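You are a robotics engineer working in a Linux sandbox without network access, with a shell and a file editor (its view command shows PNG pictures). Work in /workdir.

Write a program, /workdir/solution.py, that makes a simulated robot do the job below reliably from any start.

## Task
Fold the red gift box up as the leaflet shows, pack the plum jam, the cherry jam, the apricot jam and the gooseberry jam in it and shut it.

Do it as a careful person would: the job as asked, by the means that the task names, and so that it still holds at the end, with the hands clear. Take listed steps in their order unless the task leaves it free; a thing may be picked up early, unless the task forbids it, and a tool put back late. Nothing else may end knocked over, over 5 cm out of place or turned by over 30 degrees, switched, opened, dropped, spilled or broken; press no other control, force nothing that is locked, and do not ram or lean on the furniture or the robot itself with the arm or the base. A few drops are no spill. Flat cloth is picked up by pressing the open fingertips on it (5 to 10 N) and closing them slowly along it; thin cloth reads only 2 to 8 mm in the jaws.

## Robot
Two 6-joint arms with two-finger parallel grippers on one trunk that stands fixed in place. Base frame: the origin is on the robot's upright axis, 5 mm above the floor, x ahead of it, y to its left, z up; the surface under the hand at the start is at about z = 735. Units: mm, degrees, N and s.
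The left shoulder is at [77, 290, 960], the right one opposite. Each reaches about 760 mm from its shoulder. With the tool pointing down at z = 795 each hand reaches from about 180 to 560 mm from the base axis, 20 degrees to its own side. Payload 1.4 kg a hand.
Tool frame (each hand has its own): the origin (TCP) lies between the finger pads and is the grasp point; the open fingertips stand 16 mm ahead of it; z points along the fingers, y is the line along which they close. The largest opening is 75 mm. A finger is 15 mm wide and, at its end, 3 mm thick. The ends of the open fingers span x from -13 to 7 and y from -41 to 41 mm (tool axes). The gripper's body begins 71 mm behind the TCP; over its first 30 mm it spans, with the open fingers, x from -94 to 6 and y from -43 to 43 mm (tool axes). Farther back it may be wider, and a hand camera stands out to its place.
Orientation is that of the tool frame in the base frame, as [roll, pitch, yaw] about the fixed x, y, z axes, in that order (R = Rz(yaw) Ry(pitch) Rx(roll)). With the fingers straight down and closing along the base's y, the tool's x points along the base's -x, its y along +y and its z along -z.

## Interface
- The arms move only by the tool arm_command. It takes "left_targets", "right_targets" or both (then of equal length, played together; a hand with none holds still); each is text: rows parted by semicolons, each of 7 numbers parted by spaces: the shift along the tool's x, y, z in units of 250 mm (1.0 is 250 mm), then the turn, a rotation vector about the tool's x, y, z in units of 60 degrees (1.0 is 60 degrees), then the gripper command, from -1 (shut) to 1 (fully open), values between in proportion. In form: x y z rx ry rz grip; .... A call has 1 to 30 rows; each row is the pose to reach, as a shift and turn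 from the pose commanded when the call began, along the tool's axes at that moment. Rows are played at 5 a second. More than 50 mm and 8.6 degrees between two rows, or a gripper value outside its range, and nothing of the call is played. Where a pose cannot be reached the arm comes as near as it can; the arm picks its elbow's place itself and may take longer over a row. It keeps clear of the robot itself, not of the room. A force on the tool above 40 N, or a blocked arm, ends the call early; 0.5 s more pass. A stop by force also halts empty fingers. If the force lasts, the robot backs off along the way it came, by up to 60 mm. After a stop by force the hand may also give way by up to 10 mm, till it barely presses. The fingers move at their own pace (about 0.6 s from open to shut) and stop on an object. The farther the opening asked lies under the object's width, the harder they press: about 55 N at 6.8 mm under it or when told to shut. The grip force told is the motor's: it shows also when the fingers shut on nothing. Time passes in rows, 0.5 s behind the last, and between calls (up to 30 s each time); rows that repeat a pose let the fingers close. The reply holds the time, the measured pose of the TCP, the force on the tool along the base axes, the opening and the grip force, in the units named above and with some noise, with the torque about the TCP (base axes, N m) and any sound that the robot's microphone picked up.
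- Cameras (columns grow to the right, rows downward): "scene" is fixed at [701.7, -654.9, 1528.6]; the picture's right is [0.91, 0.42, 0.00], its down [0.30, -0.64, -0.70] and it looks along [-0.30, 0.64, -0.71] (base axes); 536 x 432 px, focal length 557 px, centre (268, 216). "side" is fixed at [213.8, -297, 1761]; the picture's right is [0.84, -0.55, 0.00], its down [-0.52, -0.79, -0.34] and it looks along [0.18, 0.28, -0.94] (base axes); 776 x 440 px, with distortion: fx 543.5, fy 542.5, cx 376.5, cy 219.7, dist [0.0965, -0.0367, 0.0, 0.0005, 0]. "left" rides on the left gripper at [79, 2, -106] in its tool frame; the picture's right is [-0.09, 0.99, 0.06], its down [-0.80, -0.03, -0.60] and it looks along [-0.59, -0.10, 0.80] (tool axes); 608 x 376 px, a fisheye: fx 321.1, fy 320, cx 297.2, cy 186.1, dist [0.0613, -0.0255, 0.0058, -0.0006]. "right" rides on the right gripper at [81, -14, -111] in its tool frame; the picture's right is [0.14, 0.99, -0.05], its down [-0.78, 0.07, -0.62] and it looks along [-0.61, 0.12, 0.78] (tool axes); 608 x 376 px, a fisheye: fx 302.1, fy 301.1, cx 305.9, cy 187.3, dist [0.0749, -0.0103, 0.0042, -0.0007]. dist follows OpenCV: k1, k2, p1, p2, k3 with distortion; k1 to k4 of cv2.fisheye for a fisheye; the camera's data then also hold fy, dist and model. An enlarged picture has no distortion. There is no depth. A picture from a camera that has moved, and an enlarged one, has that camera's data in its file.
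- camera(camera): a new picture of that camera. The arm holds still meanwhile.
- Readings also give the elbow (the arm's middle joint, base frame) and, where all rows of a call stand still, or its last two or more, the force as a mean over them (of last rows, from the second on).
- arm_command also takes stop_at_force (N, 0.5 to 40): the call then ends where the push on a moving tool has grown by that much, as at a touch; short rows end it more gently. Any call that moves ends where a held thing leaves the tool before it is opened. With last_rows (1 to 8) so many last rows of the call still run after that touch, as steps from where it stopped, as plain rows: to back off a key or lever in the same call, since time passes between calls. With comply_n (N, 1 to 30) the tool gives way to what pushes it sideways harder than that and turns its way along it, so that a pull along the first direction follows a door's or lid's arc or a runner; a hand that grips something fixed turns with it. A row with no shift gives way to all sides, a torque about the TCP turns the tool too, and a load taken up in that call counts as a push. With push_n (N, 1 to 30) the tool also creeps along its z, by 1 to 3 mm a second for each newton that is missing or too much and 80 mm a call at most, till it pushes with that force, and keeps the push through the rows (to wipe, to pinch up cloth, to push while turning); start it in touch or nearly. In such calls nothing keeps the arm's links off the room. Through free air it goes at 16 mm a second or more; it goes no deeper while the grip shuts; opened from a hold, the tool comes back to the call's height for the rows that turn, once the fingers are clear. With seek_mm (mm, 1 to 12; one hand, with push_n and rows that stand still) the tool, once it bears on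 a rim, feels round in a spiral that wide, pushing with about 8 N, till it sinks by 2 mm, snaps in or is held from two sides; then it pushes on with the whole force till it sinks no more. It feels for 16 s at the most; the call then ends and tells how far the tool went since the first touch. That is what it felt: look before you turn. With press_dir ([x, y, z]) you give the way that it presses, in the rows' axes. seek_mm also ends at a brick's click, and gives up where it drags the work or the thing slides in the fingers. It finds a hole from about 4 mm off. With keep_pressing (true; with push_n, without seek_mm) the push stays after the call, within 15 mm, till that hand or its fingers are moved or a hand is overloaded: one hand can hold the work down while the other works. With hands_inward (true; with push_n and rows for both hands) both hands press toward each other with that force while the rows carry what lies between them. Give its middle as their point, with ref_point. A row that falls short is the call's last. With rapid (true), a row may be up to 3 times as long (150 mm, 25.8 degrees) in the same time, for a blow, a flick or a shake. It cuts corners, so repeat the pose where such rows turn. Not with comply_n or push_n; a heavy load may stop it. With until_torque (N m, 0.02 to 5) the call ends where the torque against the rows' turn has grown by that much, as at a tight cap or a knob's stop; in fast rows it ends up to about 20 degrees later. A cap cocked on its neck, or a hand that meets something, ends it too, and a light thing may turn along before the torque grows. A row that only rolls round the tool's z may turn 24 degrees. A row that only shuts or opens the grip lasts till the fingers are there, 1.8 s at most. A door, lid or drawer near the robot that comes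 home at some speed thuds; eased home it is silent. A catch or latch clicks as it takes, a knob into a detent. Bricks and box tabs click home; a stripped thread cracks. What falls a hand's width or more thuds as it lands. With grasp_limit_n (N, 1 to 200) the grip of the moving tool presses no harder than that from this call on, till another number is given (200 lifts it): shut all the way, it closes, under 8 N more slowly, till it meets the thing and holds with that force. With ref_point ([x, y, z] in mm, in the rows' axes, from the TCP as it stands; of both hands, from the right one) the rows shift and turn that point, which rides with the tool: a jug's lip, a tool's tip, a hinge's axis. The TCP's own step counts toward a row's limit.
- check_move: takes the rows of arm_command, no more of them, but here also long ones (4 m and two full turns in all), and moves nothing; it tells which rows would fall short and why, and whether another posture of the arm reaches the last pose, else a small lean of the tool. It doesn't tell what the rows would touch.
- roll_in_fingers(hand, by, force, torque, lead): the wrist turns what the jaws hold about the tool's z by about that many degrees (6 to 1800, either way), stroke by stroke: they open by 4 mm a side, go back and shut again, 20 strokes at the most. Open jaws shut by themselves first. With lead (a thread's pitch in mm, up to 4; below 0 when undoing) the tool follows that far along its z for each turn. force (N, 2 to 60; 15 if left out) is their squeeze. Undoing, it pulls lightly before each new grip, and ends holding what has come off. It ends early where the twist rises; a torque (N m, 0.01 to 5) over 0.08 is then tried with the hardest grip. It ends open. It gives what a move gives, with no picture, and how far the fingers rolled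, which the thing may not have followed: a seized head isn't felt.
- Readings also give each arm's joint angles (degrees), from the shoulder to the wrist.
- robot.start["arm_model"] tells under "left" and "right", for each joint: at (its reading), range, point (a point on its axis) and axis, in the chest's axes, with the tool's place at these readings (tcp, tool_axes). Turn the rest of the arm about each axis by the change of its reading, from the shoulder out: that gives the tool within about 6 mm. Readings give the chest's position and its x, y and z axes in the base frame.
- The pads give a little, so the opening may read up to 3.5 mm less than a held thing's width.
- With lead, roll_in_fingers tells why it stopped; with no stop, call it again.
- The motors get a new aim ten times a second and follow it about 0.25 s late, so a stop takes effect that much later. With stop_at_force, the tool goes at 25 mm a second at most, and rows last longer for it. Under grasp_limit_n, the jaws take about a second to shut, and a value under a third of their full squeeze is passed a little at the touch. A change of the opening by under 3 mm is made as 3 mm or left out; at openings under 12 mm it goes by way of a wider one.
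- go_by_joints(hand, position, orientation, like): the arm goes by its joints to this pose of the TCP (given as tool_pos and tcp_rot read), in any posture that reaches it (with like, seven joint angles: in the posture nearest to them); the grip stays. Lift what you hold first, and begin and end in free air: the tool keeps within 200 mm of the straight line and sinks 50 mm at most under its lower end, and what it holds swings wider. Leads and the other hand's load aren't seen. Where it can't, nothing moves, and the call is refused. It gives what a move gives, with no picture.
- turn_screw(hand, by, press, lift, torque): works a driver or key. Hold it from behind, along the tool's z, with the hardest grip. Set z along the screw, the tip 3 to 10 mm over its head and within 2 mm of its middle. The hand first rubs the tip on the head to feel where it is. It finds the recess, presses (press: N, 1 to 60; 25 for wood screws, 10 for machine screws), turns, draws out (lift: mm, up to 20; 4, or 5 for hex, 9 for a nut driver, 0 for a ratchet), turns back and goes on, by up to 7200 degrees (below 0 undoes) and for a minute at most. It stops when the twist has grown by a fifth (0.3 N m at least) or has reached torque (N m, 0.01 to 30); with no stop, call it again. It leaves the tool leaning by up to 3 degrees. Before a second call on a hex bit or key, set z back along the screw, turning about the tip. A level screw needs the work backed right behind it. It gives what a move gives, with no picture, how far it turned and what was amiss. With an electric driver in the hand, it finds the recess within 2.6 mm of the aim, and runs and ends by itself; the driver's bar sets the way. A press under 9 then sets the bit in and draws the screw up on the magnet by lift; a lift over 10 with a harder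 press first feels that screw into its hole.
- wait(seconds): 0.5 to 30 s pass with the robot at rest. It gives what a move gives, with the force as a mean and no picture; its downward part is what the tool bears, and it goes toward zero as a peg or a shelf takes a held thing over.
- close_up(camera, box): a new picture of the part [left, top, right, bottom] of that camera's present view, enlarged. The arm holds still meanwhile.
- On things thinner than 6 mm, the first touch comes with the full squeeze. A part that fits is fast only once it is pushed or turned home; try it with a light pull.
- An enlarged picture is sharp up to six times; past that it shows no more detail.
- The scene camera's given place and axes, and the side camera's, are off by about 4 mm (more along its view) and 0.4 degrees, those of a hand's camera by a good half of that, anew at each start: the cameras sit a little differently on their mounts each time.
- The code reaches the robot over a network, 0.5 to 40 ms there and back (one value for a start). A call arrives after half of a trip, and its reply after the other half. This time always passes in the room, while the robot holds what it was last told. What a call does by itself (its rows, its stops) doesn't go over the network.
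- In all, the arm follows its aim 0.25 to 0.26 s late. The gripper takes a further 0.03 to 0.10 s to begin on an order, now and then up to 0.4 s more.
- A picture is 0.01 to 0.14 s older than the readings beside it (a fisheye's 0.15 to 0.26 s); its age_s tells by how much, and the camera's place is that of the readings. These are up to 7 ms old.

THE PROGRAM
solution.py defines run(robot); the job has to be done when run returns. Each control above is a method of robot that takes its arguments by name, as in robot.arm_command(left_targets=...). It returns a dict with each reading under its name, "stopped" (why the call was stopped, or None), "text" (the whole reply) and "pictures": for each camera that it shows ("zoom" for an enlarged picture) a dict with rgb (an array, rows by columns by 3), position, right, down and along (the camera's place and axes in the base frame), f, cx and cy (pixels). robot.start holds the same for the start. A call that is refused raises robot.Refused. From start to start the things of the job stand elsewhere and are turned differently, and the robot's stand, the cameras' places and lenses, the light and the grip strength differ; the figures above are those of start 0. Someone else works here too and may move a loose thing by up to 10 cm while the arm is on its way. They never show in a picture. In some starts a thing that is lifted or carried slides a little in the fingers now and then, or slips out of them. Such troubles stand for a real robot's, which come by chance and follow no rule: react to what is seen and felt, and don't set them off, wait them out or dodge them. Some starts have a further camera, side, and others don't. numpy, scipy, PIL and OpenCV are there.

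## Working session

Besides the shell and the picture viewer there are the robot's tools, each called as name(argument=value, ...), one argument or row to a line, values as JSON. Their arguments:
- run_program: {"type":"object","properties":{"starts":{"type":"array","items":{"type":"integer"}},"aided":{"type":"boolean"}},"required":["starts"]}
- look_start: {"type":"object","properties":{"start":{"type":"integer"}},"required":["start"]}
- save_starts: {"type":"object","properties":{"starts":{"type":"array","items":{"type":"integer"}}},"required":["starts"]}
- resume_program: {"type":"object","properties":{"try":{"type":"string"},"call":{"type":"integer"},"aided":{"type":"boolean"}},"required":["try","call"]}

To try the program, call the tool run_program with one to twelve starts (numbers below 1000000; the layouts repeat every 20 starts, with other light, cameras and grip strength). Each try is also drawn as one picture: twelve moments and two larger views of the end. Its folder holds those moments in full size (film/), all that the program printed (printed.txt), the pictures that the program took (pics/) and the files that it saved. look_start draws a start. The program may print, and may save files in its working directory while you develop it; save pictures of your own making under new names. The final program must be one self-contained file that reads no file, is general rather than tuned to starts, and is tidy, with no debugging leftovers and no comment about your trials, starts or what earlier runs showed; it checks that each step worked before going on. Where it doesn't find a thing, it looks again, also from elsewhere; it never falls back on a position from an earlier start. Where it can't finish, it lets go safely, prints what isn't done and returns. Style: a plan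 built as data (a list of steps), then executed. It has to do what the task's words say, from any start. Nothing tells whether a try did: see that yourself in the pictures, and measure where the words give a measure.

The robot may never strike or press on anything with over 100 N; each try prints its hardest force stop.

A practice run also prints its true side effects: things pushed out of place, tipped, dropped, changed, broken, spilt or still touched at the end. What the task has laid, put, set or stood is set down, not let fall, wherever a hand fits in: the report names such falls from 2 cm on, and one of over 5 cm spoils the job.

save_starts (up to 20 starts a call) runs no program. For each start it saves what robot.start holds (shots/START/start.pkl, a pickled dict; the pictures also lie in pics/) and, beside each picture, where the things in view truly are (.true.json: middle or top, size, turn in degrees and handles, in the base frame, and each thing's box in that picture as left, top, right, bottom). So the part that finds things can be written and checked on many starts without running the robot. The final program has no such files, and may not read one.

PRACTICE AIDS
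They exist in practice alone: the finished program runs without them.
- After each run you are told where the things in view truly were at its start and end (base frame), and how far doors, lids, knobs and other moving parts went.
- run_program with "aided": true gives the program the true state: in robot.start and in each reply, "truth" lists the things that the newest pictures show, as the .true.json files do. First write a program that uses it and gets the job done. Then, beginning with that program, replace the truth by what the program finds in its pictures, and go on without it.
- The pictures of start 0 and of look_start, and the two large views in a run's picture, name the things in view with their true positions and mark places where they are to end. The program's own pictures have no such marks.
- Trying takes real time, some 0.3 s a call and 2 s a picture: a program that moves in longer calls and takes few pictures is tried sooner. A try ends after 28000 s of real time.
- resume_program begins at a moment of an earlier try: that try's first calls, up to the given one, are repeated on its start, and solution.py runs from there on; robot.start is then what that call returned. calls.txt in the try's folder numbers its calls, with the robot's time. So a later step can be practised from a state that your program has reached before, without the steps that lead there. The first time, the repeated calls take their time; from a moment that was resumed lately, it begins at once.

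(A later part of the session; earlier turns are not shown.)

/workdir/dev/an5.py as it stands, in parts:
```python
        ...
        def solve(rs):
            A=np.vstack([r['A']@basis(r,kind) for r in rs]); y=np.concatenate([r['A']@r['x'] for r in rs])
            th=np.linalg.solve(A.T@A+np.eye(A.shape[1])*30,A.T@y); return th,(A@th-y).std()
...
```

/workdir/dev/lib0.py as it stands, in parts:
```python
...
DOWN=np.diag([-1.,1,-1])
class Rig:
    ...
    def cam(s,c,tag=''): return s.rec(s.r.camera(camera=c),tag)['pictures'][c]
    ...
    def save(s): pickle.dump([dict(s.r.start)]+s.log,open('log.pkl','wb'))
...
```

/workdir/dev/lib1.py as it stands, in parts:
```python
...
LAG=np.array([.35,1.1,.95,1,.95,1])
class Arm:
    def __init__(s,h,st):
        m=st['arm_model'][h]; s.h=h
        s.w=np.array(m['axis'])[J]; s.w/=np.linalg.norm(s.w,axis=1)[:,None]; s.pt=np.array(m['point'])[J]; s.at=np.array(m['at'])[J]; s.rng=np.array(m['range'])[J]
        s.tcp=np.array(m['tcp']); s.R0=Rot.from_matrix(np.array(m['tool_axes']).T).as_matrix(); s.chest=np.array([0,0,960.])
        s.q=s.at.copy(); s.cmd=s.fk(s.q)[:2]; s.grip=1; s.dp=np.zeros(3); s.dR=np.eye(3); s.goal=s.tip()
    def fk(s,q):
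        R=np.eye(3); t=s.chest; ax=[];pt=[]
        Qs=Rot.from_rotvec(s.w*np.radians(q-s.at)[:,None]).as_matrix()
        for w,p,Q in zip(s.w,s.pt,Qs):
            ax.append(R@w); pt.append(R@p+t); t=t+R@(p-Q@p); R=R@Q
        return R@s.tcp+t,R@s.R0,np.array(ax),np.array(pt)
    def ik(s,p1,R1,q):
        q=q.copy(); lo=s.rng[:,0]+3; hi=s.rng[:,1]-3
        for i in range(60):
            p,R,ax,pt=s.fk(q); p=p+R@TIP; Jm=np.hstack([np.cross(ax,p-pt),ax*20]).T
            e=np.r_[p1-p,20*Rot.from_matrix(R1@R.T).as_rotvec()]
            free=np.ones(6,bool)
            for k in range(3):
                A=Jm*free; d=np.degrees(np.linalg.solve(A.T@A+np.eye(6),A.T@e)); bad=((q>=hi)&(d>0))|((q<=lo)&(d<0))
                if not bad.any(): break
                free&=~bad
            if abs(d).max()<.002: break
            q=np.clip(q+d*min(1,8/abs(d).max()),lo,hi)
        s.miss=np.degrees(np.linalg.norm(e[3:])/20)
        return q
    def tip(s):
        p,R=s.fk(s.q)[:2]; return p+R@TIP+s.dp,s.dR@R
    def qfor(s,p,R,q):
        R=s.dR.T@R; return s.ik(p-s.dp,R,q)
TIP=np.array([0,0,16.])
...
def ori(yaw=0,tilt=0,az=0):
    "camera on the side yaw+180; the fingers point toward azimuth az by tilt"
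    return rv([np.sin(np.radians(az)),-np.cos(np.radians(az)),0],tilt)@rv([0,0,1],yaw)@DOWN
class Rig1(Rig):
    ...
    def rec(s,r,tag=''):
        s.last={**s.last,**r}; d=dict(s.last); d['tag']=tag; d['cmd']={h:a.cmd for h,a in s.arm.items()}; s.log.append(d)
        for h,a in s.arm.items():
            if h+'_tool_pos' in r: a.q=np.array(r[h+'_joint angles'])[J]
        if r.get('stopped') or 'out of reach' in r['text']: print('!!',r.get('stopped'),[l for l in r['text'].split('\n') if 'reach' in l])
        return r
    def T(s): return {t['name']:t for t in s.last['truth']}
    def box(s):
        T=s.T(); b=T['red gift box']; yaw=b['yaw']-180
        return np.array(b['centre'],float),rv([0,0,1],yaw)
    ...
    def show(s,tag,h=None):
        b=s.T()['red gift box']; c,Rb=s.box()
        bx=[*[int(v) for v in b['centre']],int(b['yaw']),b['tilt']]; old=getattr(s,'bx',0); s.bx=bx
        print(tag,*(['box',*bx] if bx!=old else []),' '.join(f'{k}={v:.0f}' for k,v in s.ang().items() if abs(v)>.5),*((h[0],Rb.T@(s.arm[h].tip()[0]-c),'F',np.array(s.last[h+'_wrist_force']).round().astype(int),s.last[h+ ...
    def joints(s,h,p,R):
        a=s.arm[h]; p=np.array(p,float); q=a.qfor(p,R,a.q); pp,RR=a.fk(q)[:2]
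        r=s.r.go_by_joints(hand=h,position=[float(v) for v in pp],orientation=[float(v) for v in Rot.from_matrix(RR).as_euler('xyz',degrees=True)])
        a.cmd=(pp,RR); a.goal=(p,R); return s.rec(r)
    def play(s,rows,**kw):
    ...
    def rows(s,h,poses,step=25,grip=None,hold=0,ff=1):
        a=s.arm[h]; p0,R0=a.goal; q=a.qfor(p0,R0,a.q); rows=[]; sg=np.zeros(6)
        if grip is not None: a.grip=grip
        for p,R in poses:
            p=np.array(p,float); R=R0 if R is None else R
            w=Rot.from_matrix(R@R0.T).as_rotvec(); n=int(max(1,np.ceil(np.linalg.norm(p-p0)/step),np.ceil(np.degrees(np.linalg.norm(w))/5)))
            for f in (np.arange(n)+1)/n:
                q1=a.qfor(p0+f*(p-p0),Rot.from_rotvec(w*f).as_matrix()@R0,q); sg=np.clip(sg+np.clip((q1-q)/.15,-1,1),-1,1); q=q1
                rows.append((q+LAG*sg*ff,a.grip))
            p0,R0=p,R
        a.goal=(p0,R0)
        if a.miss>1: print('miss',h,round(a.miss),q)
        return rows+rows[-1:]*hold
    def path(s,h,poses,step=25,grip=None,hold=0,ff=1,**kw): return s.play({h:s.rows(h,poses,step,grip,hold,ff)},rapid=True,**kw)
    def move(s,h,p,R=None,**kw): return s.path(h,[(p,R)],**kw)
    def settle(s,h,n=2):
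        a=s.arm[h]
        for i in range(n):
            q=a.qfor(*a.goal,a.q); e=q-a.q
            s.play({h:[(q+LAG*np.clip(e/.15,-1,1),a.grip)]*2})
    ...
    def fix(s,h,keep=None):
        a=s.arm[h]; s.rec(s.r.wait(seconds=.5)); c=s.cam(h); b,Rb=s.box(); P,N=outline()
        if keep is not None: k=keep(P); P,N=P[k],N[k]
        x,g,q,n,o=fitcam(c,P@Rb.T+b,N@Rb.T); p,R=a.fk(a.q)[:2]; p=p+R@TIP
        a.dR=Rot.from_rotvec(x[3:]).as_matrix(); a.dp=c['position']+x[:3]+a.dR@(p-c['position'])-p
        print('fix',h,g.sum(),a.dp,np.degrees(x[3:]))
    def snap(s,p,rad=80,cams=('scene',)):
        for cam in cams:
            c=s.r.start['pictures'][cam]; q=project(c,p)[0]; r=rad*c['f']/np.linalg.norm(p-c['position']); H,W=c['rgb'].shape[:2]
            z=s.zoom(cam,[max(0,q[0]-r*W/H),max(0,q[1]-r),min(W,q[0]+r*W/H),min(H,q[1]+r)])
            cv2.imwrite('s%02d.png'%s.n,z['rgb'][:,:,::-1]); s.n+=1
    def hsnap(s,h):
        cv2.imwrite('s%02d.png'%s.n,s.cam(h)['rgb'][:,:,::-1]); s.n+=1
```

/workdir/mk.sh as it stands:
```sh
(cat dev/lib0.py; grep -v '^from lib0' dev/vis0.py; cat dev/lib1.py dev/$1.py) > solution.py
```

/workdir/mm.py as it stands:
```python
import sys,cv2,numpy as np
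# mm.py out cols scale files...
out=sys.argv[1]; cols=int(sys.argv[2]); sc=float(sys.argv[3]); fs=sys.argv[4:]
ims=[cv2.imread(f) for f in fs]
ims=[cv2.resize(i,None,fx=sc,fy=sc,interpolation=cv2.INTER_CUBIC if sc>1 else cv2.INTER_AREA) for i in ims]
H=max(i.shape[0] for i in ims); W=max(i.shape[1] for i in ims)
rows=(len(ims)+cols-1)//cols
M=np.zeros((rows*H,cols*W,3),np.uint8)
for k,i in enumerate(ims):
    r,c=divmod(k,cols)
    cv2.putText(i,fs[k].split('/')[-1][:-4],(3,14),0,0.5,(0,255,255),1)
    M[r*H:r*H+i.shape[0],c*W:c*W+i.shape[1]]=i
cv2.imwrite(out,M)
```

run_program(
  starts=[16],
  aided=true,
)

```text
start 16: the program ran to its end; ended at 38 s after 33 calls; force stops 0; side effects: jam box is still touched; picture: runs/007_start16/film.png
truly, at the start (base frame, mm): red gift box middle [386.0, -31.0, 736.0], turned 179.0 degrees; plum jam middle [597.0, -182.0, 763.0], turned 37.0 degrees; red gift box inside top [386.0, -33.0, 738.0], turned 179.0 degrees; cherry jam middle [645.0, -10.0, 763.0], turned -122.0 degrees; apricot jam middle [617.0, -100.0, 763.0], turned 0.0 degrees; gooseberry jam middle [566.0, -290.0, 763.0], turned -155.0 degrees; red gift box right front ear middle [272.0, 74.0, 736.0], turned to -0.0 degrees (shut 90.0, open 0.0); red gift box lid middle [381.0, -230.0, 736.0], turned to 0.0 degrees (shut 90.0, open 0.0); red gift box right side middle [269.0, -28.0, 736.0], turned to 0.0 degrees (shut 90.0, open 0.0); red gift box back wall middle [384.0, -133.0, 736.0], turned to -0.0 degrees (shut 90.0, open 0.0); red gift box left lid wing middle [488.0, -236.0, 736.0], turned to 0.0 degrees (shut 90.0, open 0.0); red gift box lid flap middle [379.0, -323.0, 736.0], turned to 0.0 degrees (shut 90.0,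 open 0.0); red gift box right lid wing middle [275.0, -231.0, 736.0], turned to 0.0 degrees (shut 90.0, open 0.0); red gift box front wall middle [389.0, 71.0, 736.0], turned to -0.0 degrees (shut 90.0, open 0.0); red gift box wall top middle [390.0, 100.0, 736.0], turned to -0.0 degrees (shut 90.0, open 0.0); red gift box left back ear middle [501.0, -136.0, 736.0], turned to 0.0 degrees (shut 90.0, open 0.0)
truly, at the end (base frame, mm): red gift box middle [393.0, -23.0, 736.0], turned 178.0 degrees; plum jam middle [597.0, -182.0, 763.0], turned 37.0 degrees; red gift box inside top [393.0, -24.0, 738.0], turned 178.0 degrees; cherry jam middle [645.0, -10.0, 763.0], turned -122.0 degrees; apricot jam middle [617.0, -100.0, 763.0], turned 0.0 degrees; gooseberry jam middle [566.0, -290.0, 763.0], turned -155.0 degrees; red gift box back wall middle [390.0, -125.0, 736.0], turned to 0.0 degrees (shut 90.0, open 0.0); red gift box right front ear middle [280.0, 83.0, 736.0], turned to 0.0 degrees (shut 90.0, open 0.0); red gift box right side middle [276.0, -19.0, 736.0], turned to 0.0 degrees (shut 90.0, open 0.0); red gift box right back ear middle [273.0, -121.0, 736.0], turned to 0.0 degrees (shut 90.0, open 0.0); red gift box left back ear middle [507.0, -128.0, 736.0], turned to 0.0 degrees (shut 90.0, open 0.0); red gift box lid middle [387.0, -222.0, 736.0], turned to -0.1 degrees (shut 90.0, open 0.0); red gift box left side middle [510.0, -26.0, 736.0], turned to 0.0 degrees (shut 90.0, open 0.0); red gift box right lid wing middle [281.0, -222.0, 736.0], turned to 0.0 degrees (shut 90.0, open 0.0); red gift box left lid wing middle [493.0, -228.0, 736.0], turned to 0.0 degrees (shut 90.0, open 0.0); red gift box front wall middle [396.0, 80.0, 736.0],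 turned to -0.0 degrees (shut 90.0, open 0.0)
truly, parts that move: red gift box right front ear turns from 90 (shut) to 0 (open) degrees: -0 at the start, -0 to -0 on the way, 0 at the end; red gift box lid turns from 90 (shut) to 0 (open) degrees: 0 at the start, -0.1 to 0 on the way, -0.1 at the end; red gift box right side turns from 90 (shut) to 0 (open) degrees: 0 at the start, 0 to 0 on the way, 0 at the end; red gift box back wall turns from 90 (shut) to 0 (open) degrees: -0 at the start, -0 to 0.1 on the way, 0 at the end; red gift box left lid wing turns from 90 (shut) to 0 (open) degrees: 0 at the start, 0 to 0 on the way, 0 at the end; red gift box lid flap turns from 90 (shut) to 0 (open) degrees: 0 at the start, 0 to 0 on the way, 0 at the end; red gift box right lid wing turns from 90 (shut) to 0 (open) degrees: 0 at the start, 0 to 0 on the way, 0 at the end; red gift box front wall turns from 90 (shut) to 0 (open) degrees: -0 at the start, -0 to -0 on the way, -0 at the end
fix right 135 [ 1.6 -7.6 -5. ] [-2.9  2.  -0.5]
hold box 390 -27 736 178 0  r [ -1.6 -61.5   4.9] F [-7 -7 23] 74.9
fix left 57 [-3.5 -2.  -1.3] [-1.  -0.9  2.6]
pre box 392 -25 736 178 0  l [-160.2   51.4    9.6] F [-2  4  1] 
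set  l [-160.    51.2   10.2] F [ 0  2 -3] 
z2  l [-161.2   52.7    1.3] F [-1  1  2] 
z-4  l [-160.4   52.6   -4.9] F [0 0 3] 
u143  l [-154.5   51.6   -3.7] F [-4  4  1] 
u133 box 392 -24 736 178 0  l [-153.7   50.9   -3.5] F [-6  3  2] 
u123  l [-152.8   50.3   -3.2] F [-8  2  3] 
u113  l [-153.    50.9   -3.5] F [-9  2  3] 
u113 z3  l [-152.7   50.2   -2.7] F [-6  0 -5] 
u112 z10 box 393 -24 736 178 0  l [-123.9   52.    10.8] F [ 0 -1 -3] 
u108 z18  l [-117.5   51.    16.6] F [-1  0 -3] 
u102 z26 box 393 -23 736 178 0  l [-111.4   51.1   23.9] F [ 0  0 -4] 
u94 z32  l [-104.4   50.4   29.8] F [-3  2  0] 
u85 z35  l [-93.1  50.1  35.7] F [-5  4  1] 
u70 z35  l [-79.   51.2  35.6] F [-5  4  2] 
end  l [-139.4   51.    78.8] F [ 3 -4  0]
```

```bash
cd /workdir; python3 mm.py m.png 3 1 runs/007_start16/s0[0-3].png runs/007_start16/film/08*
```

```text
(no output)
```

View /workdir/m.png

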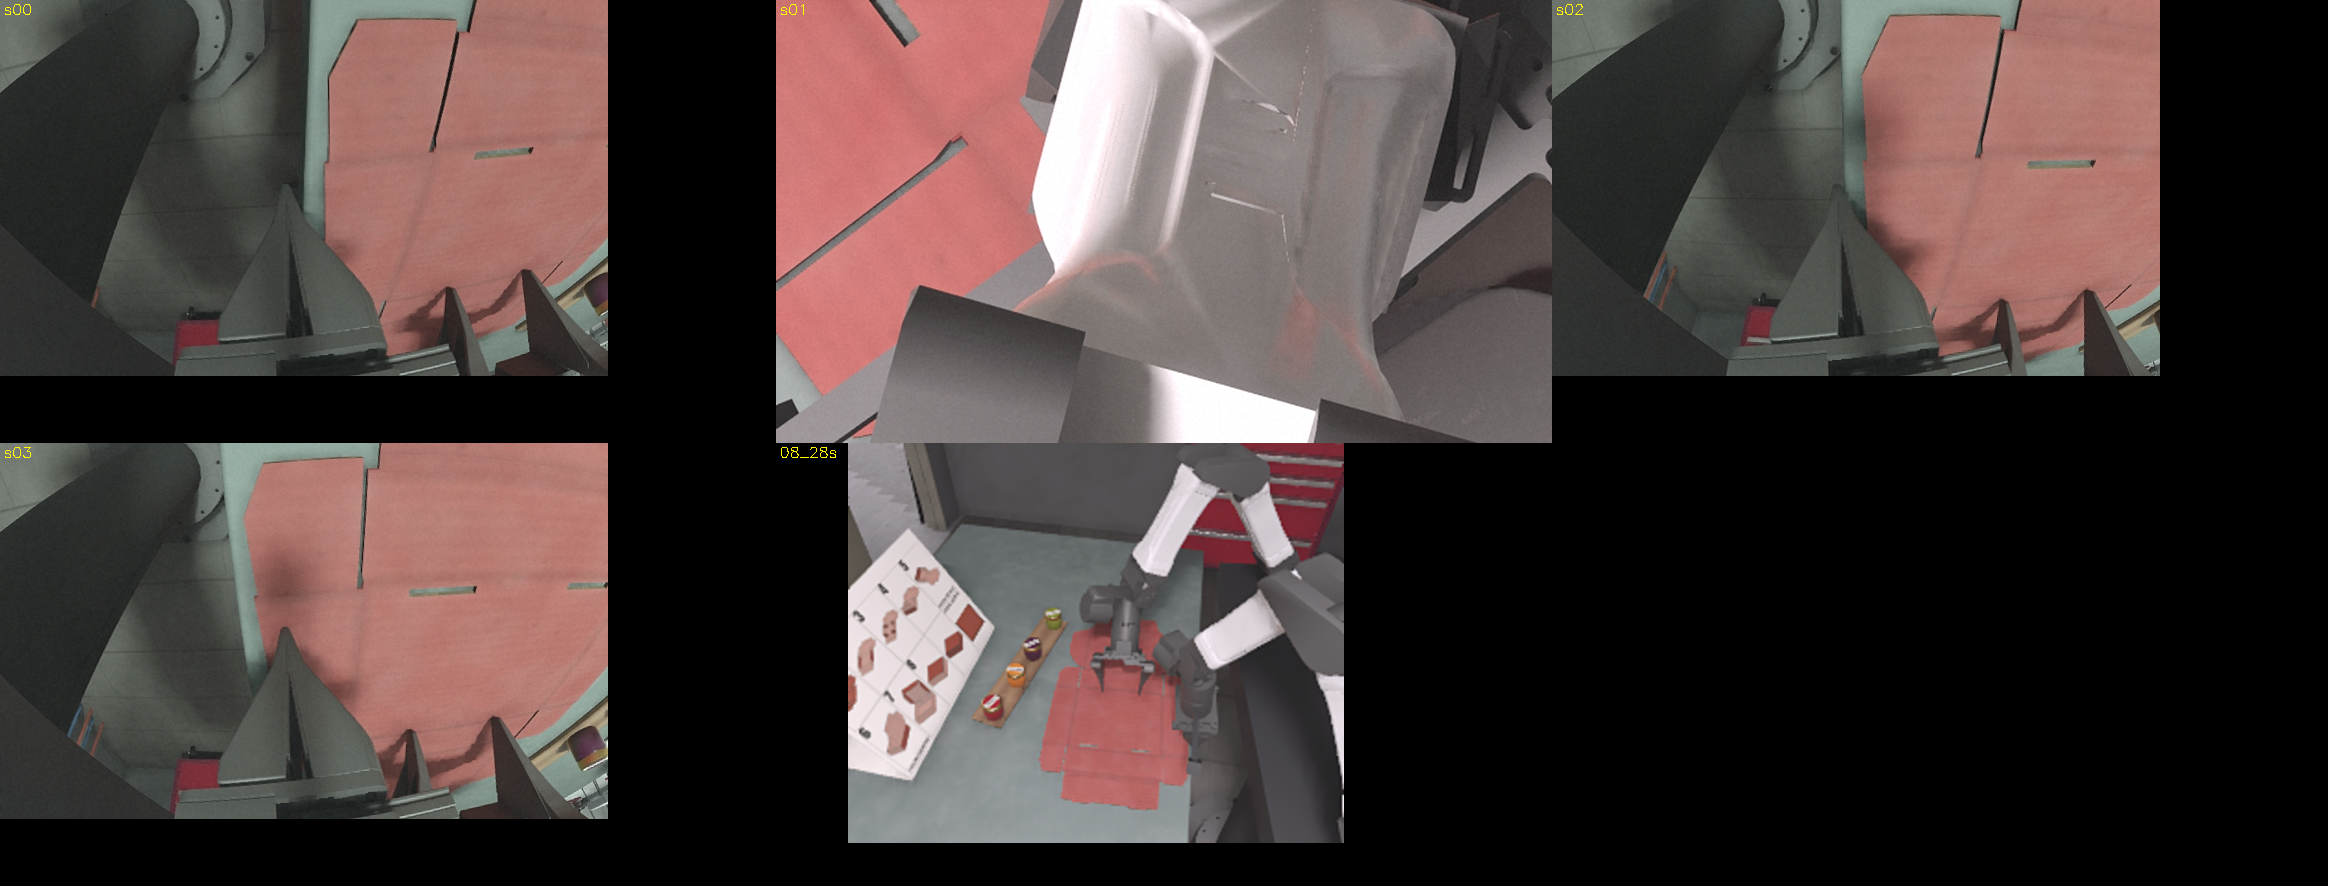

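```bash
cd /workdir; cat > dev/e2.py <<'E'
def run(robot):
    g=Rig1(robot); L,R='left','right'
    g.joints(L,[330,200,900],DOWN); g.joints(R,[330,-150,900],DOWN)
    c,Rb=g.box(); W=lambda u,v,z:g.box()[0]+g.box()[1]@[u,v,z]
    g.move(R,W(30,-100,60),Rb@ori(70,10,90),grip=1); g.fix(R)
    g.move(R,W(30,-100,20),Rb@ori(90,10,90)); g.move(R,W(30,-100,-15),step=4); g.show('hold',R)
    O=Rb@ori(-90,10,-90)
    g.path(L,[(W(140,150,80),O),(W(140,70,50),O)],grip=-1); g.fix(L)
    g.move(L,W(153,50,10)); g.show('pre',L); g.settle(L); g.show('set',L)
    for z in(2,-4):
        g.move(L,W(153,50,z),step=3); g.show(f'z{z}',L)
    g.hsnap(L)
    for u in(143,133,123,113):
        g.move(L,W(u,50,-3),step=4); g.show(f'u{u}',L)
    g.snap(W(130,50,10),50); g.hsnap(L)
    for u,z in((113,3),(112,10),(108,18),(102,26),(94,32),(85,35),(70,35)):
        g.move(L,W(u,50,z),step=3); g.show(f'u{u} z{z}',L)
        if z in(10,26,32): g.hsnap(L)
    g.move(L,W(130,50,80)); g.show('end',L)
    g.save()
E
sh mk.sh e2
```

```text
(no output)
```

run_program(
  starts=[314],
  aided=true,
)

```text
start 314: the program ran to its end; ended at 33 s after 33 calls; force stops 0; side effects: jam box back is still touched; jam box left side is still touched; picture: runs/008_start314/film.png
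truly, at the start (base frame, mm): red gift box middle [258.0, 101.0, 735.0], turned 176.0 degrees; plum jam middle [521.0, 6.0, 763.0], turned 99.0 degrees; red gift box inside top [257.0, 99.0, 737.0], turned 176.0 degrees; cherry jam middle [492.0, 224.0, 763.0], turned 63.0 degrees; apricot jam middle [514.0, 139.0, 763.0], turned -86.0 degrees; gooseberry jam middle [504.0, 81.0, 763.0], turned -111.0 degrees; red gift box back wall middle [250.0, -1.0, 735.0], turned to -0.0 degrees (shut 90.0, open 0.0); red gift box lid middle [243.0, -98.0, 735.0], turned to 0.0 degrees (shut 90.0, open 0.0); red gift box left back ear middle [367.0, -9.0, 735.0], turned to 0.0 degrees (shut 90.0, open 0.0); red gift box left lid wing middle [349.0, -108.0, 735.0], turned to 0.0 degrees (shut 90.0, open 0.0); red gift box left front ear middle [382.0, 195.0, 735.0], turned to -0.0 degrees (shut 90.0, open 0.0); red gift box right back ear middle [134.0, 8.0, 735.0], turned to 0.0 degrees (shut 90.0, open 0.0); red gift box wall top middle [267.0, 232.0, 735.0], turned to -0.0 degrees (shut 90.0, open 0.0); red gift box front wall middle [265.0, 203.0, 735.0], turned to -0.0 degrees (shut 90.0, open 0.0); red gift box inner wall middle [269.0, 260.0, 735.0], turned to -0.0 degrees (shut 90.0, open 0.0); red gift box right lid wing middle [137.0, -93.0, 735.0], turned to 0.0 degrees (shut 90.0, open 0.0)
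truly, at the end (base frame, mm): red gift box middle [252.0, 102.0, 735.0], turned 178.0 degrees; plum jam middle [521.0, 6.0, 763.0], turned 99.0 degrees; red gift box inside top [252.0, 100.0, 737.0], turned 178.0 degrees; cherry jam middle [492.0, 224.0, 763.0], turned 63.0 degrees; apricot jam middle [514.0, 139.0, 763.0], turned -86.0 degrees; gooseberry jam middle [504.0, 81.0, 763.0], turned -111.0 degrees; red gift box back wall middle [248.0, 0.0, 735.0], turned to -0.0 degrees (shut 90.0, open 0.0); red gift box left front ear middle [373.0, 200.0, 736.0], turned to 0.0 degrees (shut 90.0, open 0.0); red gift box left side middle [369.0, 97.0, 735.0], turned to -0.0 degrees (shut 90.0, open 0.0); red gift box left back ear middle [365.0, -4.0, 736.0], turned to 1.0 degrees (shut 90.0, open 0.0); red gift box lid middle [244.0, -97.0, 736.0], turned to 0.0 degrees (shut 90.0, open 0.0); red gift box left lid wing middle [350.0, -105.0, 736.0], turned to 0.0 degrees (shut 90.0, open 0.0); red gift box front wall middle [256.0, 204.0, 736.0], turned to 0.0 degrees (shut 90.0, open 0.0); jam board middle [505.0, 124.0, 738.0], turned -87.0 degrees; red gift box wall top middle [257.0, 233.0, 736.0], turned to 0.0 degrees (shut 90.0, open 0.0); red gift box right back ear middle [131.0, 5.0, 736.0], turned to 1.1 degrees (shut 90.0, open 0.0)
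truly, parts that move: red gift box back wall turns from 90 (shut) to 0 (open) degrees: -0 at the start, -0 to 1.2 on the way, -0 at the end; red gift box lid turns from 90 (shut) to 0 (open) degrees: 0 at the start, 0 to 0 on the way, 0 at the end; red gift box left back ear turns from 90 (shut) to 0 (open) degrees: 0 at the start, 0 to 1 on the way, 1 at the end; red gift box left lid wing turns from 90 (shut) to 0 (open) degrees: 0 at the start, 0 to 0 on the way, 0 at the end; red gift box left front ear turns from 90 (shut) to 0 (open) degrees: -0 at the start, -0 to -0 on the way, 0 at the end; red gift box right back ear turns from 90 (shut) to 0 (open) degrees: 0 at the start, 0 to 1.2 on the way, 1.1 at the end; red gift box wall top turns from 90 (shut) to 0 (open) degrees: -0 at the start, -0 to -0 on the way, 0 at the end; red gift box front wall turns from 90 (shut) to 0 (open) degrees: -0 at the start, -0 to -0 on the way, 0 at the end
fix right 65 [ 2.3 -2.2 -7.2] [-0.9 -0.6 -2.5]
hold box 258 101 735 176 0  r [  30.9 -102.5   -3.6] F [ 0 -2 12] 74.9
fix left 37 [-0.   9.9 -4.3] [2.2 9.2 2. ]
pre  l [152.8  51.3   9.8] F [-4  2  1] 
set  l [150.8  52.4   9. ] F [-1  0 -2] 
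z2  l [153.4  50.1   2.8] F [0 0 2] 
z-4  l [153.3  50.4   0.8] F [-1  0  6] 
u143  l [153.9  49.6   3.9] F [ 4 -1  1] 
u133  l [152.5  48.4   4.9] F [ 6 -1  0] 
u123 box 257 101 735 176 0  l [145.6  48.7   4.7] F [ 6 -2 -1] 
u113 box 255 102 735 177 0  l [144.4  47.1   6. ] F [ 8  0 -3] 
u113 z3 box 252 102 737 178 1 LS=2 LBE=1 RBE=1 BW=1 l [143.3  47.7   8.4] F [ 6 -1 -3] 
!! None ['left hand out of reach, approached as far as the arm can: row 3 (row 3: the arm would meet the other arm; short by 6.0 mm and 0.0 degrees)']
u112 z10 box 252 102 735 178 0 LBE=1 RBE=1 l [122.2  51.5   6.5] F [ 4 -2 -2] 
!! None ['left hand out of reach, approached as far as the arm can: row 1 (row 1: the arm would meet the other arm; short by 3.0 mm and 0.0 degrees)']
u108 z18 LBE=1 RBE=1 l [121.3  52.    6.3] F [ 4 -2 -2] 
!! None ['left hand out of reach, approached as far as the arm can: row 2 (row 2: the arm would meet the other arm; short by 5.0 mm and 0.0 degrees)']
u102 z26 LBE=1 RBE=1 l [120.9  52.2   6.2] F [ 5 -2 -2] 
!! None ['left hand out of reach, approached as far as the arm can: row 1 (row 1: the arm would meet the other arm; short by 4.0 mm and 1.0 degrees)']
u94 z32 LBE=1 RBE=1 l [120.9  52.2   6.2] F [ 5 -2 -2] 
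!! None ['left hand out of reach, approached as far as the arm can: row 1 (row 1: the arm would meet the other arm; short by 4.0 mm and 1.0 degrees)']
u85 z35 LBE=1 RBE=1 l [120.9  52.2   6.2] F [ 5 -2 -2] 
!! None ['left hand out of reach, approached as far as the arm can: row 2 (row 2: the arm would meet the other arm; short by 3.0 mm and 1.0 degrees)']
u70 z35 LBE=1 RBE=1 l [120.9  52.2   6.2] F [ 5 -1 -2] 
!! None ['left hand out of reach, approached as far as the arm can: row 1 (row 1: the arm would meet the other arm; short by 21.0 mm and 3.0 degrees)']
end LBE=1 RBE=1 l [120.9  52.2   6.2] F [ 5 -1 -2]
```

```bash
cd /workdir; cat > dev/env.py <<'E'
import sys; sys.path.insert(0,'/workdir/dev')
exec(open('/workdir/dev/lib0.py').read()); exec(open('/workdir/dev/vis0.py').read()); exec(open('/workdir/dev/lib1.py').read())
E
cat > dev/an7.py <<'E'
from env import *
np.set_printoptions(precision=3)
for run in('007_start16','008_start314'):
  L=pickle.load(open(f'runs/{run}/log.pkl','rb'))
  for h in('left','right'):
    a=Arm(h,L[0]); X=[];Y=[]
    for d in L[3:]:
        if 'out of reach' in d['text']: break
        if h+'_tool_pos' not in d['text']: continue
        q=np.array(d[h+'_joint angles'])[J]; p,R,ax,pt=a.fk(q); pc,Rc=d['cmd'][h]
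        qc=a.ik(pc+Rc@TIP,Rc,q)
        tau=np.cross(ax,p-pt)@np.array(d[h+'_wrist_force'])/1000+ax@np.array(d[h+'_ft_torque'])
        X.append(np.radians(q-qc));Y.append(tau)
    X=np.array(X);Y=np.array(Y)
    f=np.array([np.polyfit(X[:,j],Y[:,j],1) for j in range(6)])
    print(h,f[:,0],f[:,1],np.array([np.corrcoef(X[:,j],Y[:,j])[0,1] for j in range(6)]))
E
python3 dev/an7.py
```

```text
left [67.695 13.639 82.368 14.998  9.708  7.441] [ 0.032  0.355  0.278  0.355 -0.061  0.067] [0.959 0.34  0.901 0.262 0.818 0.763]
right [124.667  84.046 106.098  -2.108  11.921   8.971] [ 0.636  1.201  0.683  0.909 -0.228  0.252] [ 0.921  0.987  0.961 -0.116  0.978  0.441]
left [52.58   5.716 93.377 19.254  7.14   3.869] [ 0.159 -0.303  0.269 -0.092  0.067 -0.032] [0.712 0.132 0.96  0.701 0.741 0.205]
right [ 23.153 104.473 105.658  -6.602  -8.516   2.808] [-0.133  1.858  0.835  1.088  0.017  0.017] [ 0.206  0.985  0.984 -0.305 -0.364  0.46 ]
```

```bash
cd /workdir; cat > dev/an7.py <<'E'
from env import *
np.set_printoptions(precision=3)
for run in('007_start16','008_start314'):
  L=pickle.load(open(f'runs/{run}/log.pkl','rb')); D=[]
  for h in('left','right'):
    a=Arm(h,L[0])
    for d in L[3:]:
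        if 'out of reach' in d['text']: break
        if h+'_tool_pos' not in d['text']: continue
        q=np.array(d[h+'_joint angles'])[J]; p,R,ax,pt=a.fk(q); pc,Rc=d['cmd'][h]
        qc=a.ik(pc+Rc@TIP,Rc,q)
        D.append((np.hstack([np.cross(ax,p-pt)/1000,ax]),np.radians(q-qc),np.r_[d[h+'_wrist_force'],d[h+'_ft_torque']]))
  def res(x):
      out=[]
      for JT,dq,w in D:
          Wm=np.diag([x[6]]*3+[x[7]]*3)**2
          out.append((np.linalg.solve(JT.T@JT+Wm,JT.T@(x[:6]*dq))-w)*[1,1,1,30,30,30])
      return np.ravel(out)
  o=least_squares(res,[80,80,80,10,10,10,.01,.1]); print(o.x,o.fun.reshape(-1,6).std(0))
E
python3 dev/an7.py
```

```text
[61.662 77.818 90.905 58.967  5.897 28.03   0.111  2.282] [0.883 1.125 2.261 1.571 3.237 1.442]
[ 43.476  56.135  80.504  35.747 -10.861  15.347  -0.104   1.635] [0.91  0.906 2.009 2.396 3.549 1.675]
```

```bash
cd /workdir; python3 - <<'E'
s=open('dev/lib1.py').read()
s=s.replace("        for p,R in poses:\n","        F0=getattr(a,'F',np.zeros(3))\n        for p,R,*F in poses:\n            F=np.array(F[0],float) if F else np.zeros(3)\n")
s=s.replace("rows.append((q+LAG*sg*ff,a.grip))","rows.append((q+LAG*sg*ff+a.give(q,F0+f*(F-F0)),a.grip))")
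s=s.replace("            p0,R0=p,R\n","            p0,R0,F0=p,R,F; a.F=F\n")
s=s.replace("n=int(max(1,np.ceil(np.linalg.norm(p-p0)/step),","n=int(max(1,np.ceil(np.linalg.norm(F-F0)/2),np.ceil(np.linalg.norm(p-p0)/step),")
s=s.replace("    def tip(s)","    def give(s,q,F):\n        p,R,ax,pt=s.fk(q); return np.degrees(np.cross(ax,p+R@TIP-pt)@F/1000/KJ)\n    def tip(s)")
s=s.replace("class Arm:","KJ=np.array([80,80,80,10,10,10.])\nclass Arm:")
s=s.replace("def move(s,h,p,R=None,**kw): return s.path(h,[(p,R)],**kw)","def move(s,h,p,R=None,F=(0,0,0),**kw): return s.path(h,[(p,R,F)],**kw)")
open('dev/lib1.py','w').write(s)
E
cat > dev/e2.py <<'E'
def run(robot):
    g=Rig1(robot); L,R='left','right'
    g.joints(L,[330,200,900],DOWN); g.joints(R,[330,-150,900],DOWN)
    c,Rb=g.box(); W=lambda u,v,z:g.box()[0]+g.box()[1]@[u,v,z]
    g.move(R,W(0,-40,60),Rb@ori(70,10,90),grip=1); g.fix(R)
    g.move(R,W(0,-40,15),Rb@ori(90,10,90)); g.move(R,W(0,-40,0),F=(0,0,-15),step=4); g.show('hold',R)
    for name,O,gr,off in(('A',ori(0,45,-90),0,[0,20,0]),('B',ori(-90,38,-90),-1,[0,0,0]),('C',ori(0,58,-90),-1,[0,0,0]),('D',ori(0,20,-90),0,[0,20,0])):
        O=Rb@O; o=-O@off; print(name)
        g.path(L,[(W(0,200,60),O),(W(0,170,50),O)],grip=gr); g.fix(L)
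        g.move(L,W(0,195,12)+o); g.settle(L,1)
        g.move(L,W(0,195,-1)+o,F=(0,0,-2),step=3); g.show('down',L)
        g.move(L,W(0,184,-1)+o,F=Rb@(0,-3,-2),step=3); g.show('p3',L); g.hsnap(L)
        g.move(L,W(0,184,-1)+o,F=Rb@(0,-7,-2),step=3); g.show('p7',L); g.snap(W(0,180,10),30)
        g.move(L,W(0,183,3)+o,F=Rb@(0,-7,0),step=2); g.show('up3',L)
        g.move(L,W(0,183,8)+o,F=Rb@(0,-7,0),step=2); g.show('up8',L); g.snap(W(0,180,10),30)
        g.move(L,W(0,200,8)+o,step=4); g.show('back',L)
    g.save()
E
sh mk.sh e2
```

```text
(no output)
```

run_program(
  starts=[419],
  aided=true,
)

```text
start 419: the program ran to its end; ended at 69 s after 63 calls; force stops 0; side effects: jam box is still touched; picture: runs/009_start419/film.png
truly, at the start (base frame, mm): red gift box middle [297.0, -62.0, 746.0], turned -179.0 degrees; plum jam middle [498.0, -173.0, 773.0], turned 39.0 degrees; red gift box inside top [297.0, -64.0, 748.0], turned -179.0 degrees; cherry jam middle [522.0, -250.0, 773.0], turned -131.0 degrees; apricot jam middle [538.0, -32.0, 773.0], turned -43.0 degrees; gooseberry jam middle [518.0, -101.0, 773.0], turned -26.0 degrees; red gift box front wall middle [296.0, 40.0, 746.0], turned to -0.0 degrees (shut 90.0, open 0.0); red gift box wall top middle [296.0, 69.0, 746.0], turned to -0.0 degrees (shut 90.0, open 0.0); red gift box inner wall middle [295.0, 97.0, 746.0], turned to -0.0 degrees (shut 90.0, open 0.0); red gift box lid middle [299.0, -262.0, 746.0], turned to 0.0 degrees (shut 90.0, open 0.0); red gift box left lid wing middle [406.0, -264.0, 746.0], turned to 0.0 degrees (shut 90.0, open 0.0); red gift box right front ear middle [179.0, 39.0, 746.0], turned to -0.0 degrees (shut 90.0, open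 0.0); red gift box lid flap middle [300.0, -354.0, 746.0], turned to 0.0 degrees (shut 90.0, open 0.0); red gift box back wall middle [298.0, -165.0, 746.0], turned to -0.0 degrees (shut 90.0, open 0.0); red gift box left back ear middle [415.0, -163.0, 746.0], turned to 0.0 degrees (shut 90.0, open 0.0); red gift box left front ear middle [413.0, 41.0, 746.0], turned to -0.0 degrees (shut 90.0, open 0.0)
truly, at the end (base frame, mm): red gift box middle [298.0, -67.0, 746.0], turned -179.0 degrees; plum jam middle [498.0, -173.0, 773.0], turned 39.0 degrees; red gift box inside top [298.0, -68.0, 748.0], turned -179.0 degrees; cherry jam middle [522.0, -250.0, 773.0], turned -131.0 degrees; apricot jam middle [538.0, -32.0, 773.0], turned -43.0 degrees; gooseberry jam middle [518.0, -101.0, 773.0], turned -26.0 degrees; red gift box inner wall middle [295.0, 93.0, 749.0], turned to 1.1 degrees (shut 90.0, open 0.0); red gift box wall top middle [295.0, 64.0, 747.0], turned to 1.2 degrees (shut 90.0, open 0.0); red gift box back wall middle [301.0, -169.0, 746.0], turned to 0.0 degrees (shut 90.0, open 0.0); red gift box front wall middle [296.0, 36.0, 747.0], turned to 0.9 degrees (shut 90.0, open 0.0); red gift box right side middle [181.0, -69.0, 746.0], turned to 0.0 degrees (shut 90.0, open 0.0); red gift box left side middle [415.0, -64.0, 746.0], turned to 0.0 degrees (shut 90.0, open 0.0); red gift box right back ear middle [184.0, -171.0, 746.0], turned to 0.0 degrees (shut 90.0, open 0.0); red gift box left back ear middle [418.0, -166.0, 746.0], turned to 0.0 degrees (shut 90.0, open 0.0); red gift box right front ear middle [179.0, 33.0, 746.0], turned to 0.0 degrees (shut 90.0, open 0.0); red gift box left front ear middle [413.0, 38.0, 746.0], turned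 to 0.0 degrees (shut 90.0, open 0.0)
truly, parts that move: red gift box front wall turns from 90 (shut) to 0 (open) degrees: -0 at the start, -0 to 1.5 on the way, 0.9 at the end; red gift box wall top turns from 90 (shut) to 0 (open) degrees: -0 at the start, -0 to 1.3 on the way, 1.2 at the end; red gift box inner wall turns from 90 (shut) to 0 (open) degrees: -0 at the start, -0 to 1.1 on the way, 1.1 at the end; red gift box lid turns from 90 (shut) to 0 (open) degrees: 0 at the start, 0 to 0 on the way, -0 at the end; red gift box left lid wing turns from 90 (shut) to 0 (open) degrees: 0 at the start, 0 to 0 on the way, 0 at the end; red gift box right front ear turns from 90 (shut) to 0 (open) degrees: -0 at the start, -0 to -0 on the way, 0 at the end; red gift box lid flap turns from 90 (shut) to 0 (open) degrees: 0 at the start, 0 to 0 on the way, 0 at the end; red gift box back wall turns from 90 (shut) to 0 (open) degrees: -0 at the start, -0 to -0 on the way, 0 at the end
fix right 70 [-2.9 -1.6 -0.5] [-0.2 -1.2 -1. ]
hold box 297 -62 746 -179 0  r [ -4.7 -47.6   1. ] F [-2  0 22] 74.7
A
fix left 77 [-4.   7.4 -1.6] [ 2.4  0.6 -0.4]
down  l [ -1.7 180.2  17.1] F [-1  2 10] 37.7
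p3  l [ -0.8 175.7  17.4] F [-1 11 13] 37.7
p7 box 298 -64 746 -179 0  l [ -0.7 172.9  19. ] F [-1  9  6] 38.1
up3 box 298 -65 746 -179 0  l [  3.2 172.   19.9] F [ 0 10  0] 38.5
up8  l [  1.5 171.5  20.2] F [ 3  8 -4] 38.5
back  l [ -2.1 183.4  24.7] F [ 0 -1 -3] 38.1
B
fix left 147 [ 4.7  9.8 -5.1] [ 2.3  0.2 -1.3]
down  l [ -8.5 196.9   1.6] F [-4  4 18] 
p3  l [ -7.5 194.    2.1] F [-6 14 20] 
p7  l [ -7.3 193.6   2.7] F [-2 14 18] 
up3  l [  7.8 157.9  20.3] F [ 0  2 -2] 
up8  l [ 12.6 154.7  26.6] F [ 2  0 -3] 
back  l [ -6.3 197.4   9. ] F [ 3 -2 -3] 
C
fix left 85 [ 1.5  4.3 -4.5] [ 2.2  0.4 -0.6]
down  l [  2.4 195.   -0.1] F [-2  2  7] 
p3  l [  0.2 187.1   0.5] F [2 7 3] 
p7  l [ -0.2 186.1   1. ] F [-1  7  4] 
up3  l [  0.5 185.6   2.4] F [ 4  9 -5] 
up8 box 298 -66 746 -179 0 FW=2 WT=1 IW=1 l [  0.  186.3   7.6] F [ 3  7 -4] 
back FW=1 WT=1 IW=1 l [  3.1 199.1  10.9] F [-1 -1  2] 
D
fix left 55 [-5.1 10.   0.8] [ 3.   0.  -1.8]
down FW=1 WT=1 IW=1 l [ -3.3 177.3   9.9] F [-2  2 13] 37.7
p3 FW=1 WT=1 IW=1 l [ -3.3 173.9   9.9] F [-5 10 12] 38.5
p7 FW=1 WT=1 IW=1 l [ -3.5 173.   10.6] F [ 0 10 10] 38.5
up3 box 298 -67 746 -179 0 FW=1 WT=1 IW=1 l [ -0.7 164.9  13.9] F [-1  8 -1] 38.5
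up8 FW=1 WT=1 IW=1 l [ -0.6 164.5  14.8] F [-1  8 -4] 38.5
back FW=1 WT=1 IW=1 l [ -6.6 181.7  13.7] F [ 2 -2 -3] 38.1
```

```bash
cd /workdir; python3 mm.py m.png 4 0.7 runs/009_start419/s0[0134678].png runs/009_start419/s10.png
cat > dev/an7.py <<'E'
from env import *
np.set_printoptions(precision=2)
L=pickle.load(open(f'runs/009_start419/log.pkl','rb'))
h='left'; a=Arm(h,L[0]); X=[];Y=[]
for d in L[3:]:
        if h+'_tool_pos' not in d['text']: continue
        q=np.array(d[h+'_joint angles'])[J]; p,R,ax,pt=a.fk(q); pc,Rc=d['cmd'][h]
        qc=a.ik(pc+Rc@TIP,Rc,q)
        tau=np.cross(ax,p-pt)@np.array(d[h+'_wrist_force'])/1000+ax@np.array(d[h+'_ft_torque'])
        X.append(np.radians(q-qc));Y.append(tau)
X=np.array(X);Y=np.array(Y)
f=np.array([np.polyfit(X[:,j],Y[:,j],1) for j in range(6)])
print(h,f[:,0],f[:,1],np.array([np.corrcoef(X[:,j],Y[:,j])[0,1] for j in range(6)]))
E
python3 dev/an7.py
```

```text
left [61.8  43.38 78.74 14.   15.27  9.77] [-0.01 -0.24 -0.14 -0.18 -0.01  0.03] [0.96 0.83 0.91 0.71 0.82 0.77]
```

View /workdir/m.png

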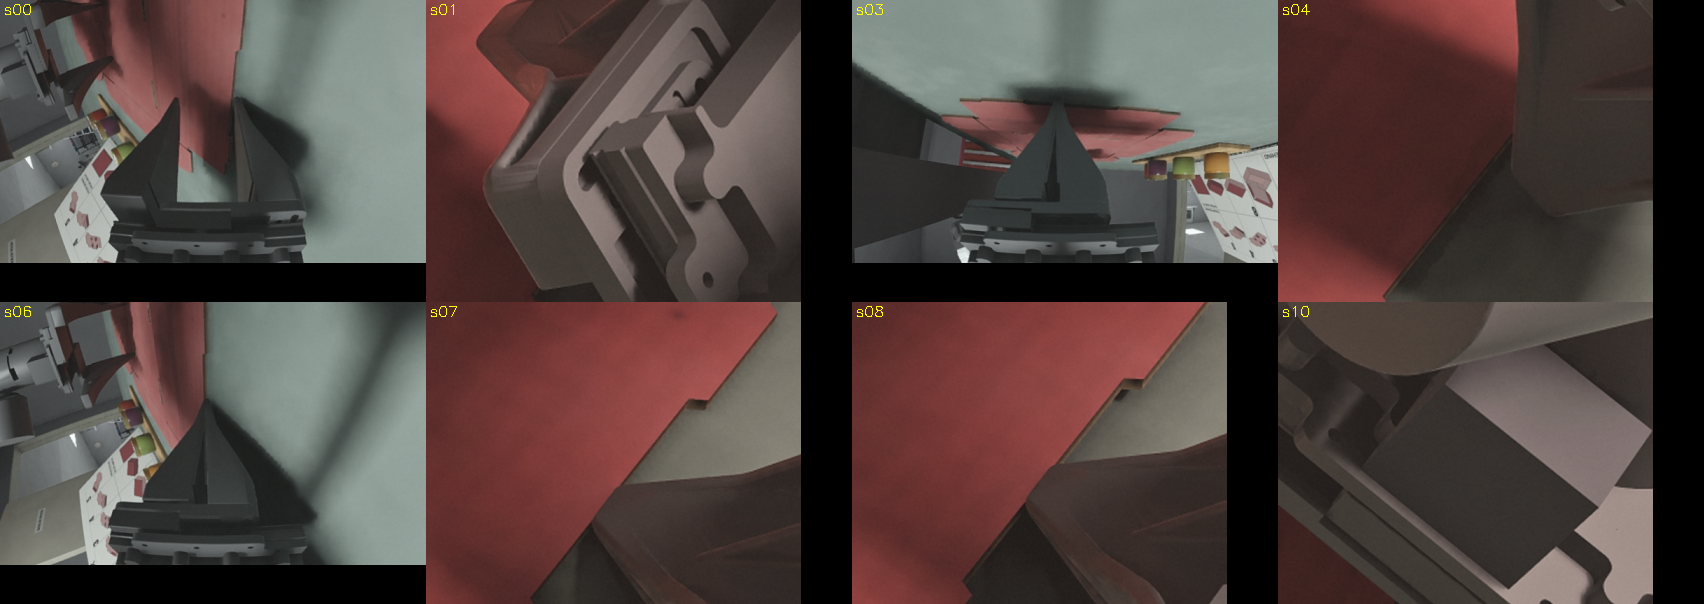

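```bash
cd /workdir; cat > dev/e3.py <<'E'
def run(robot):
    g=Rig1(robot); L,R='left','right'
    g.joints(L,[330,200,900],DOWN); g.joints(R,[250,-480,950],DOWN)
    c,Rb=g.box(); W=lambda u,v,z:c+Rb@[u,v,z]
    sc=robot.start['pictures']['scene']['position']
    p=np.array([400,230,800.]); d=sc-p-[0,0,80]; d/=np.linalg.norm(d)
    z=np.array([0,0,-1.])+d*d[2]; z/=np.linalg.norm(z)
    for O,gr in((np.stack([np.cross(d,z),d,z],1),-1),(np.stack([-d,np.cross(z,-d),z],1),-1),(None,1)):
        g.move(L,p,O,grip=gr,hold=4); O=g.arm[L].goal[1]; g.snap(p+O@[-30,0,-130],170); g.snap(p+O@[-20,0,-45],65)
    rng=np.random.default_rng(1); a=g.arm[L]
    for i in range(14):
        O=ori(rng.uniform(-60,10),rng.uniform(0,25),rng.uniform(-130,20))
        al=O@np.array([-.42,0,.9]); z=rng.uniform(90,190); cp=O@np.array([80,0,-124]); d=(z+cp[2])/-al[2]
        p=W(0,0,0)-al*d-cp; p[0]=max(p[0],270)
        g.move(L,p,O,grip=-1); g.cam(L,'quick'); g.rec(robot.wait(seconds=1)); g.cam(L,'cal')
    g.move(L,[290,0,c[2]+150],ori(-15,0,0)); q0=a.q.copy()
    for i in range(14):
        s=rng.choice([-1,1],6)
        g.play({L:[(q0-s*k,-1) for k in(2,4,5,5,4,3,2,1,0,0)]},rapid=True); g.rec(robot.wait(seconds=1)); g.cam(L,'play'+str(s.tolist()))
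    a.goal=a.tip()
    for O in(ori(0),ori(-60,30,-70)):
        g.move(L,[350,230,c[2]+30],O); g.move(L,[350,230,c[2]-5],F=(0,0,-6),step=5); p=a.tip()[0]
        for F in((0,0,-14),(4,0,-14),(-4,0,-14),(0,4,-14),(0,-4,-14),(0,0,-20),(0,0,-8)):
            g.move(L,p,F=F,ff=0); g.log[-1]['tag']='stiff'; g.show(str(F),L)
        g.move(L,[350,230,c[2]+50])
    g.move(L,[350,200,850],DOWN); g.move(R,[350,-200,850],DOWN)
    print(robot.check_move(left_targets='0 -1 0 0 0 0 1; 0 -1.5 0 0 0 0 1;0 0 0 0 0 0 1; .8 0 0 0 0 0 1'))
    g.save()
E
sed -i "s/print(robot.check_move(\(.*\)))/print(robot.check_move(\1)['text'])/" dev/e3.py; sh mk.sh e3
```

```text
(no output)
```

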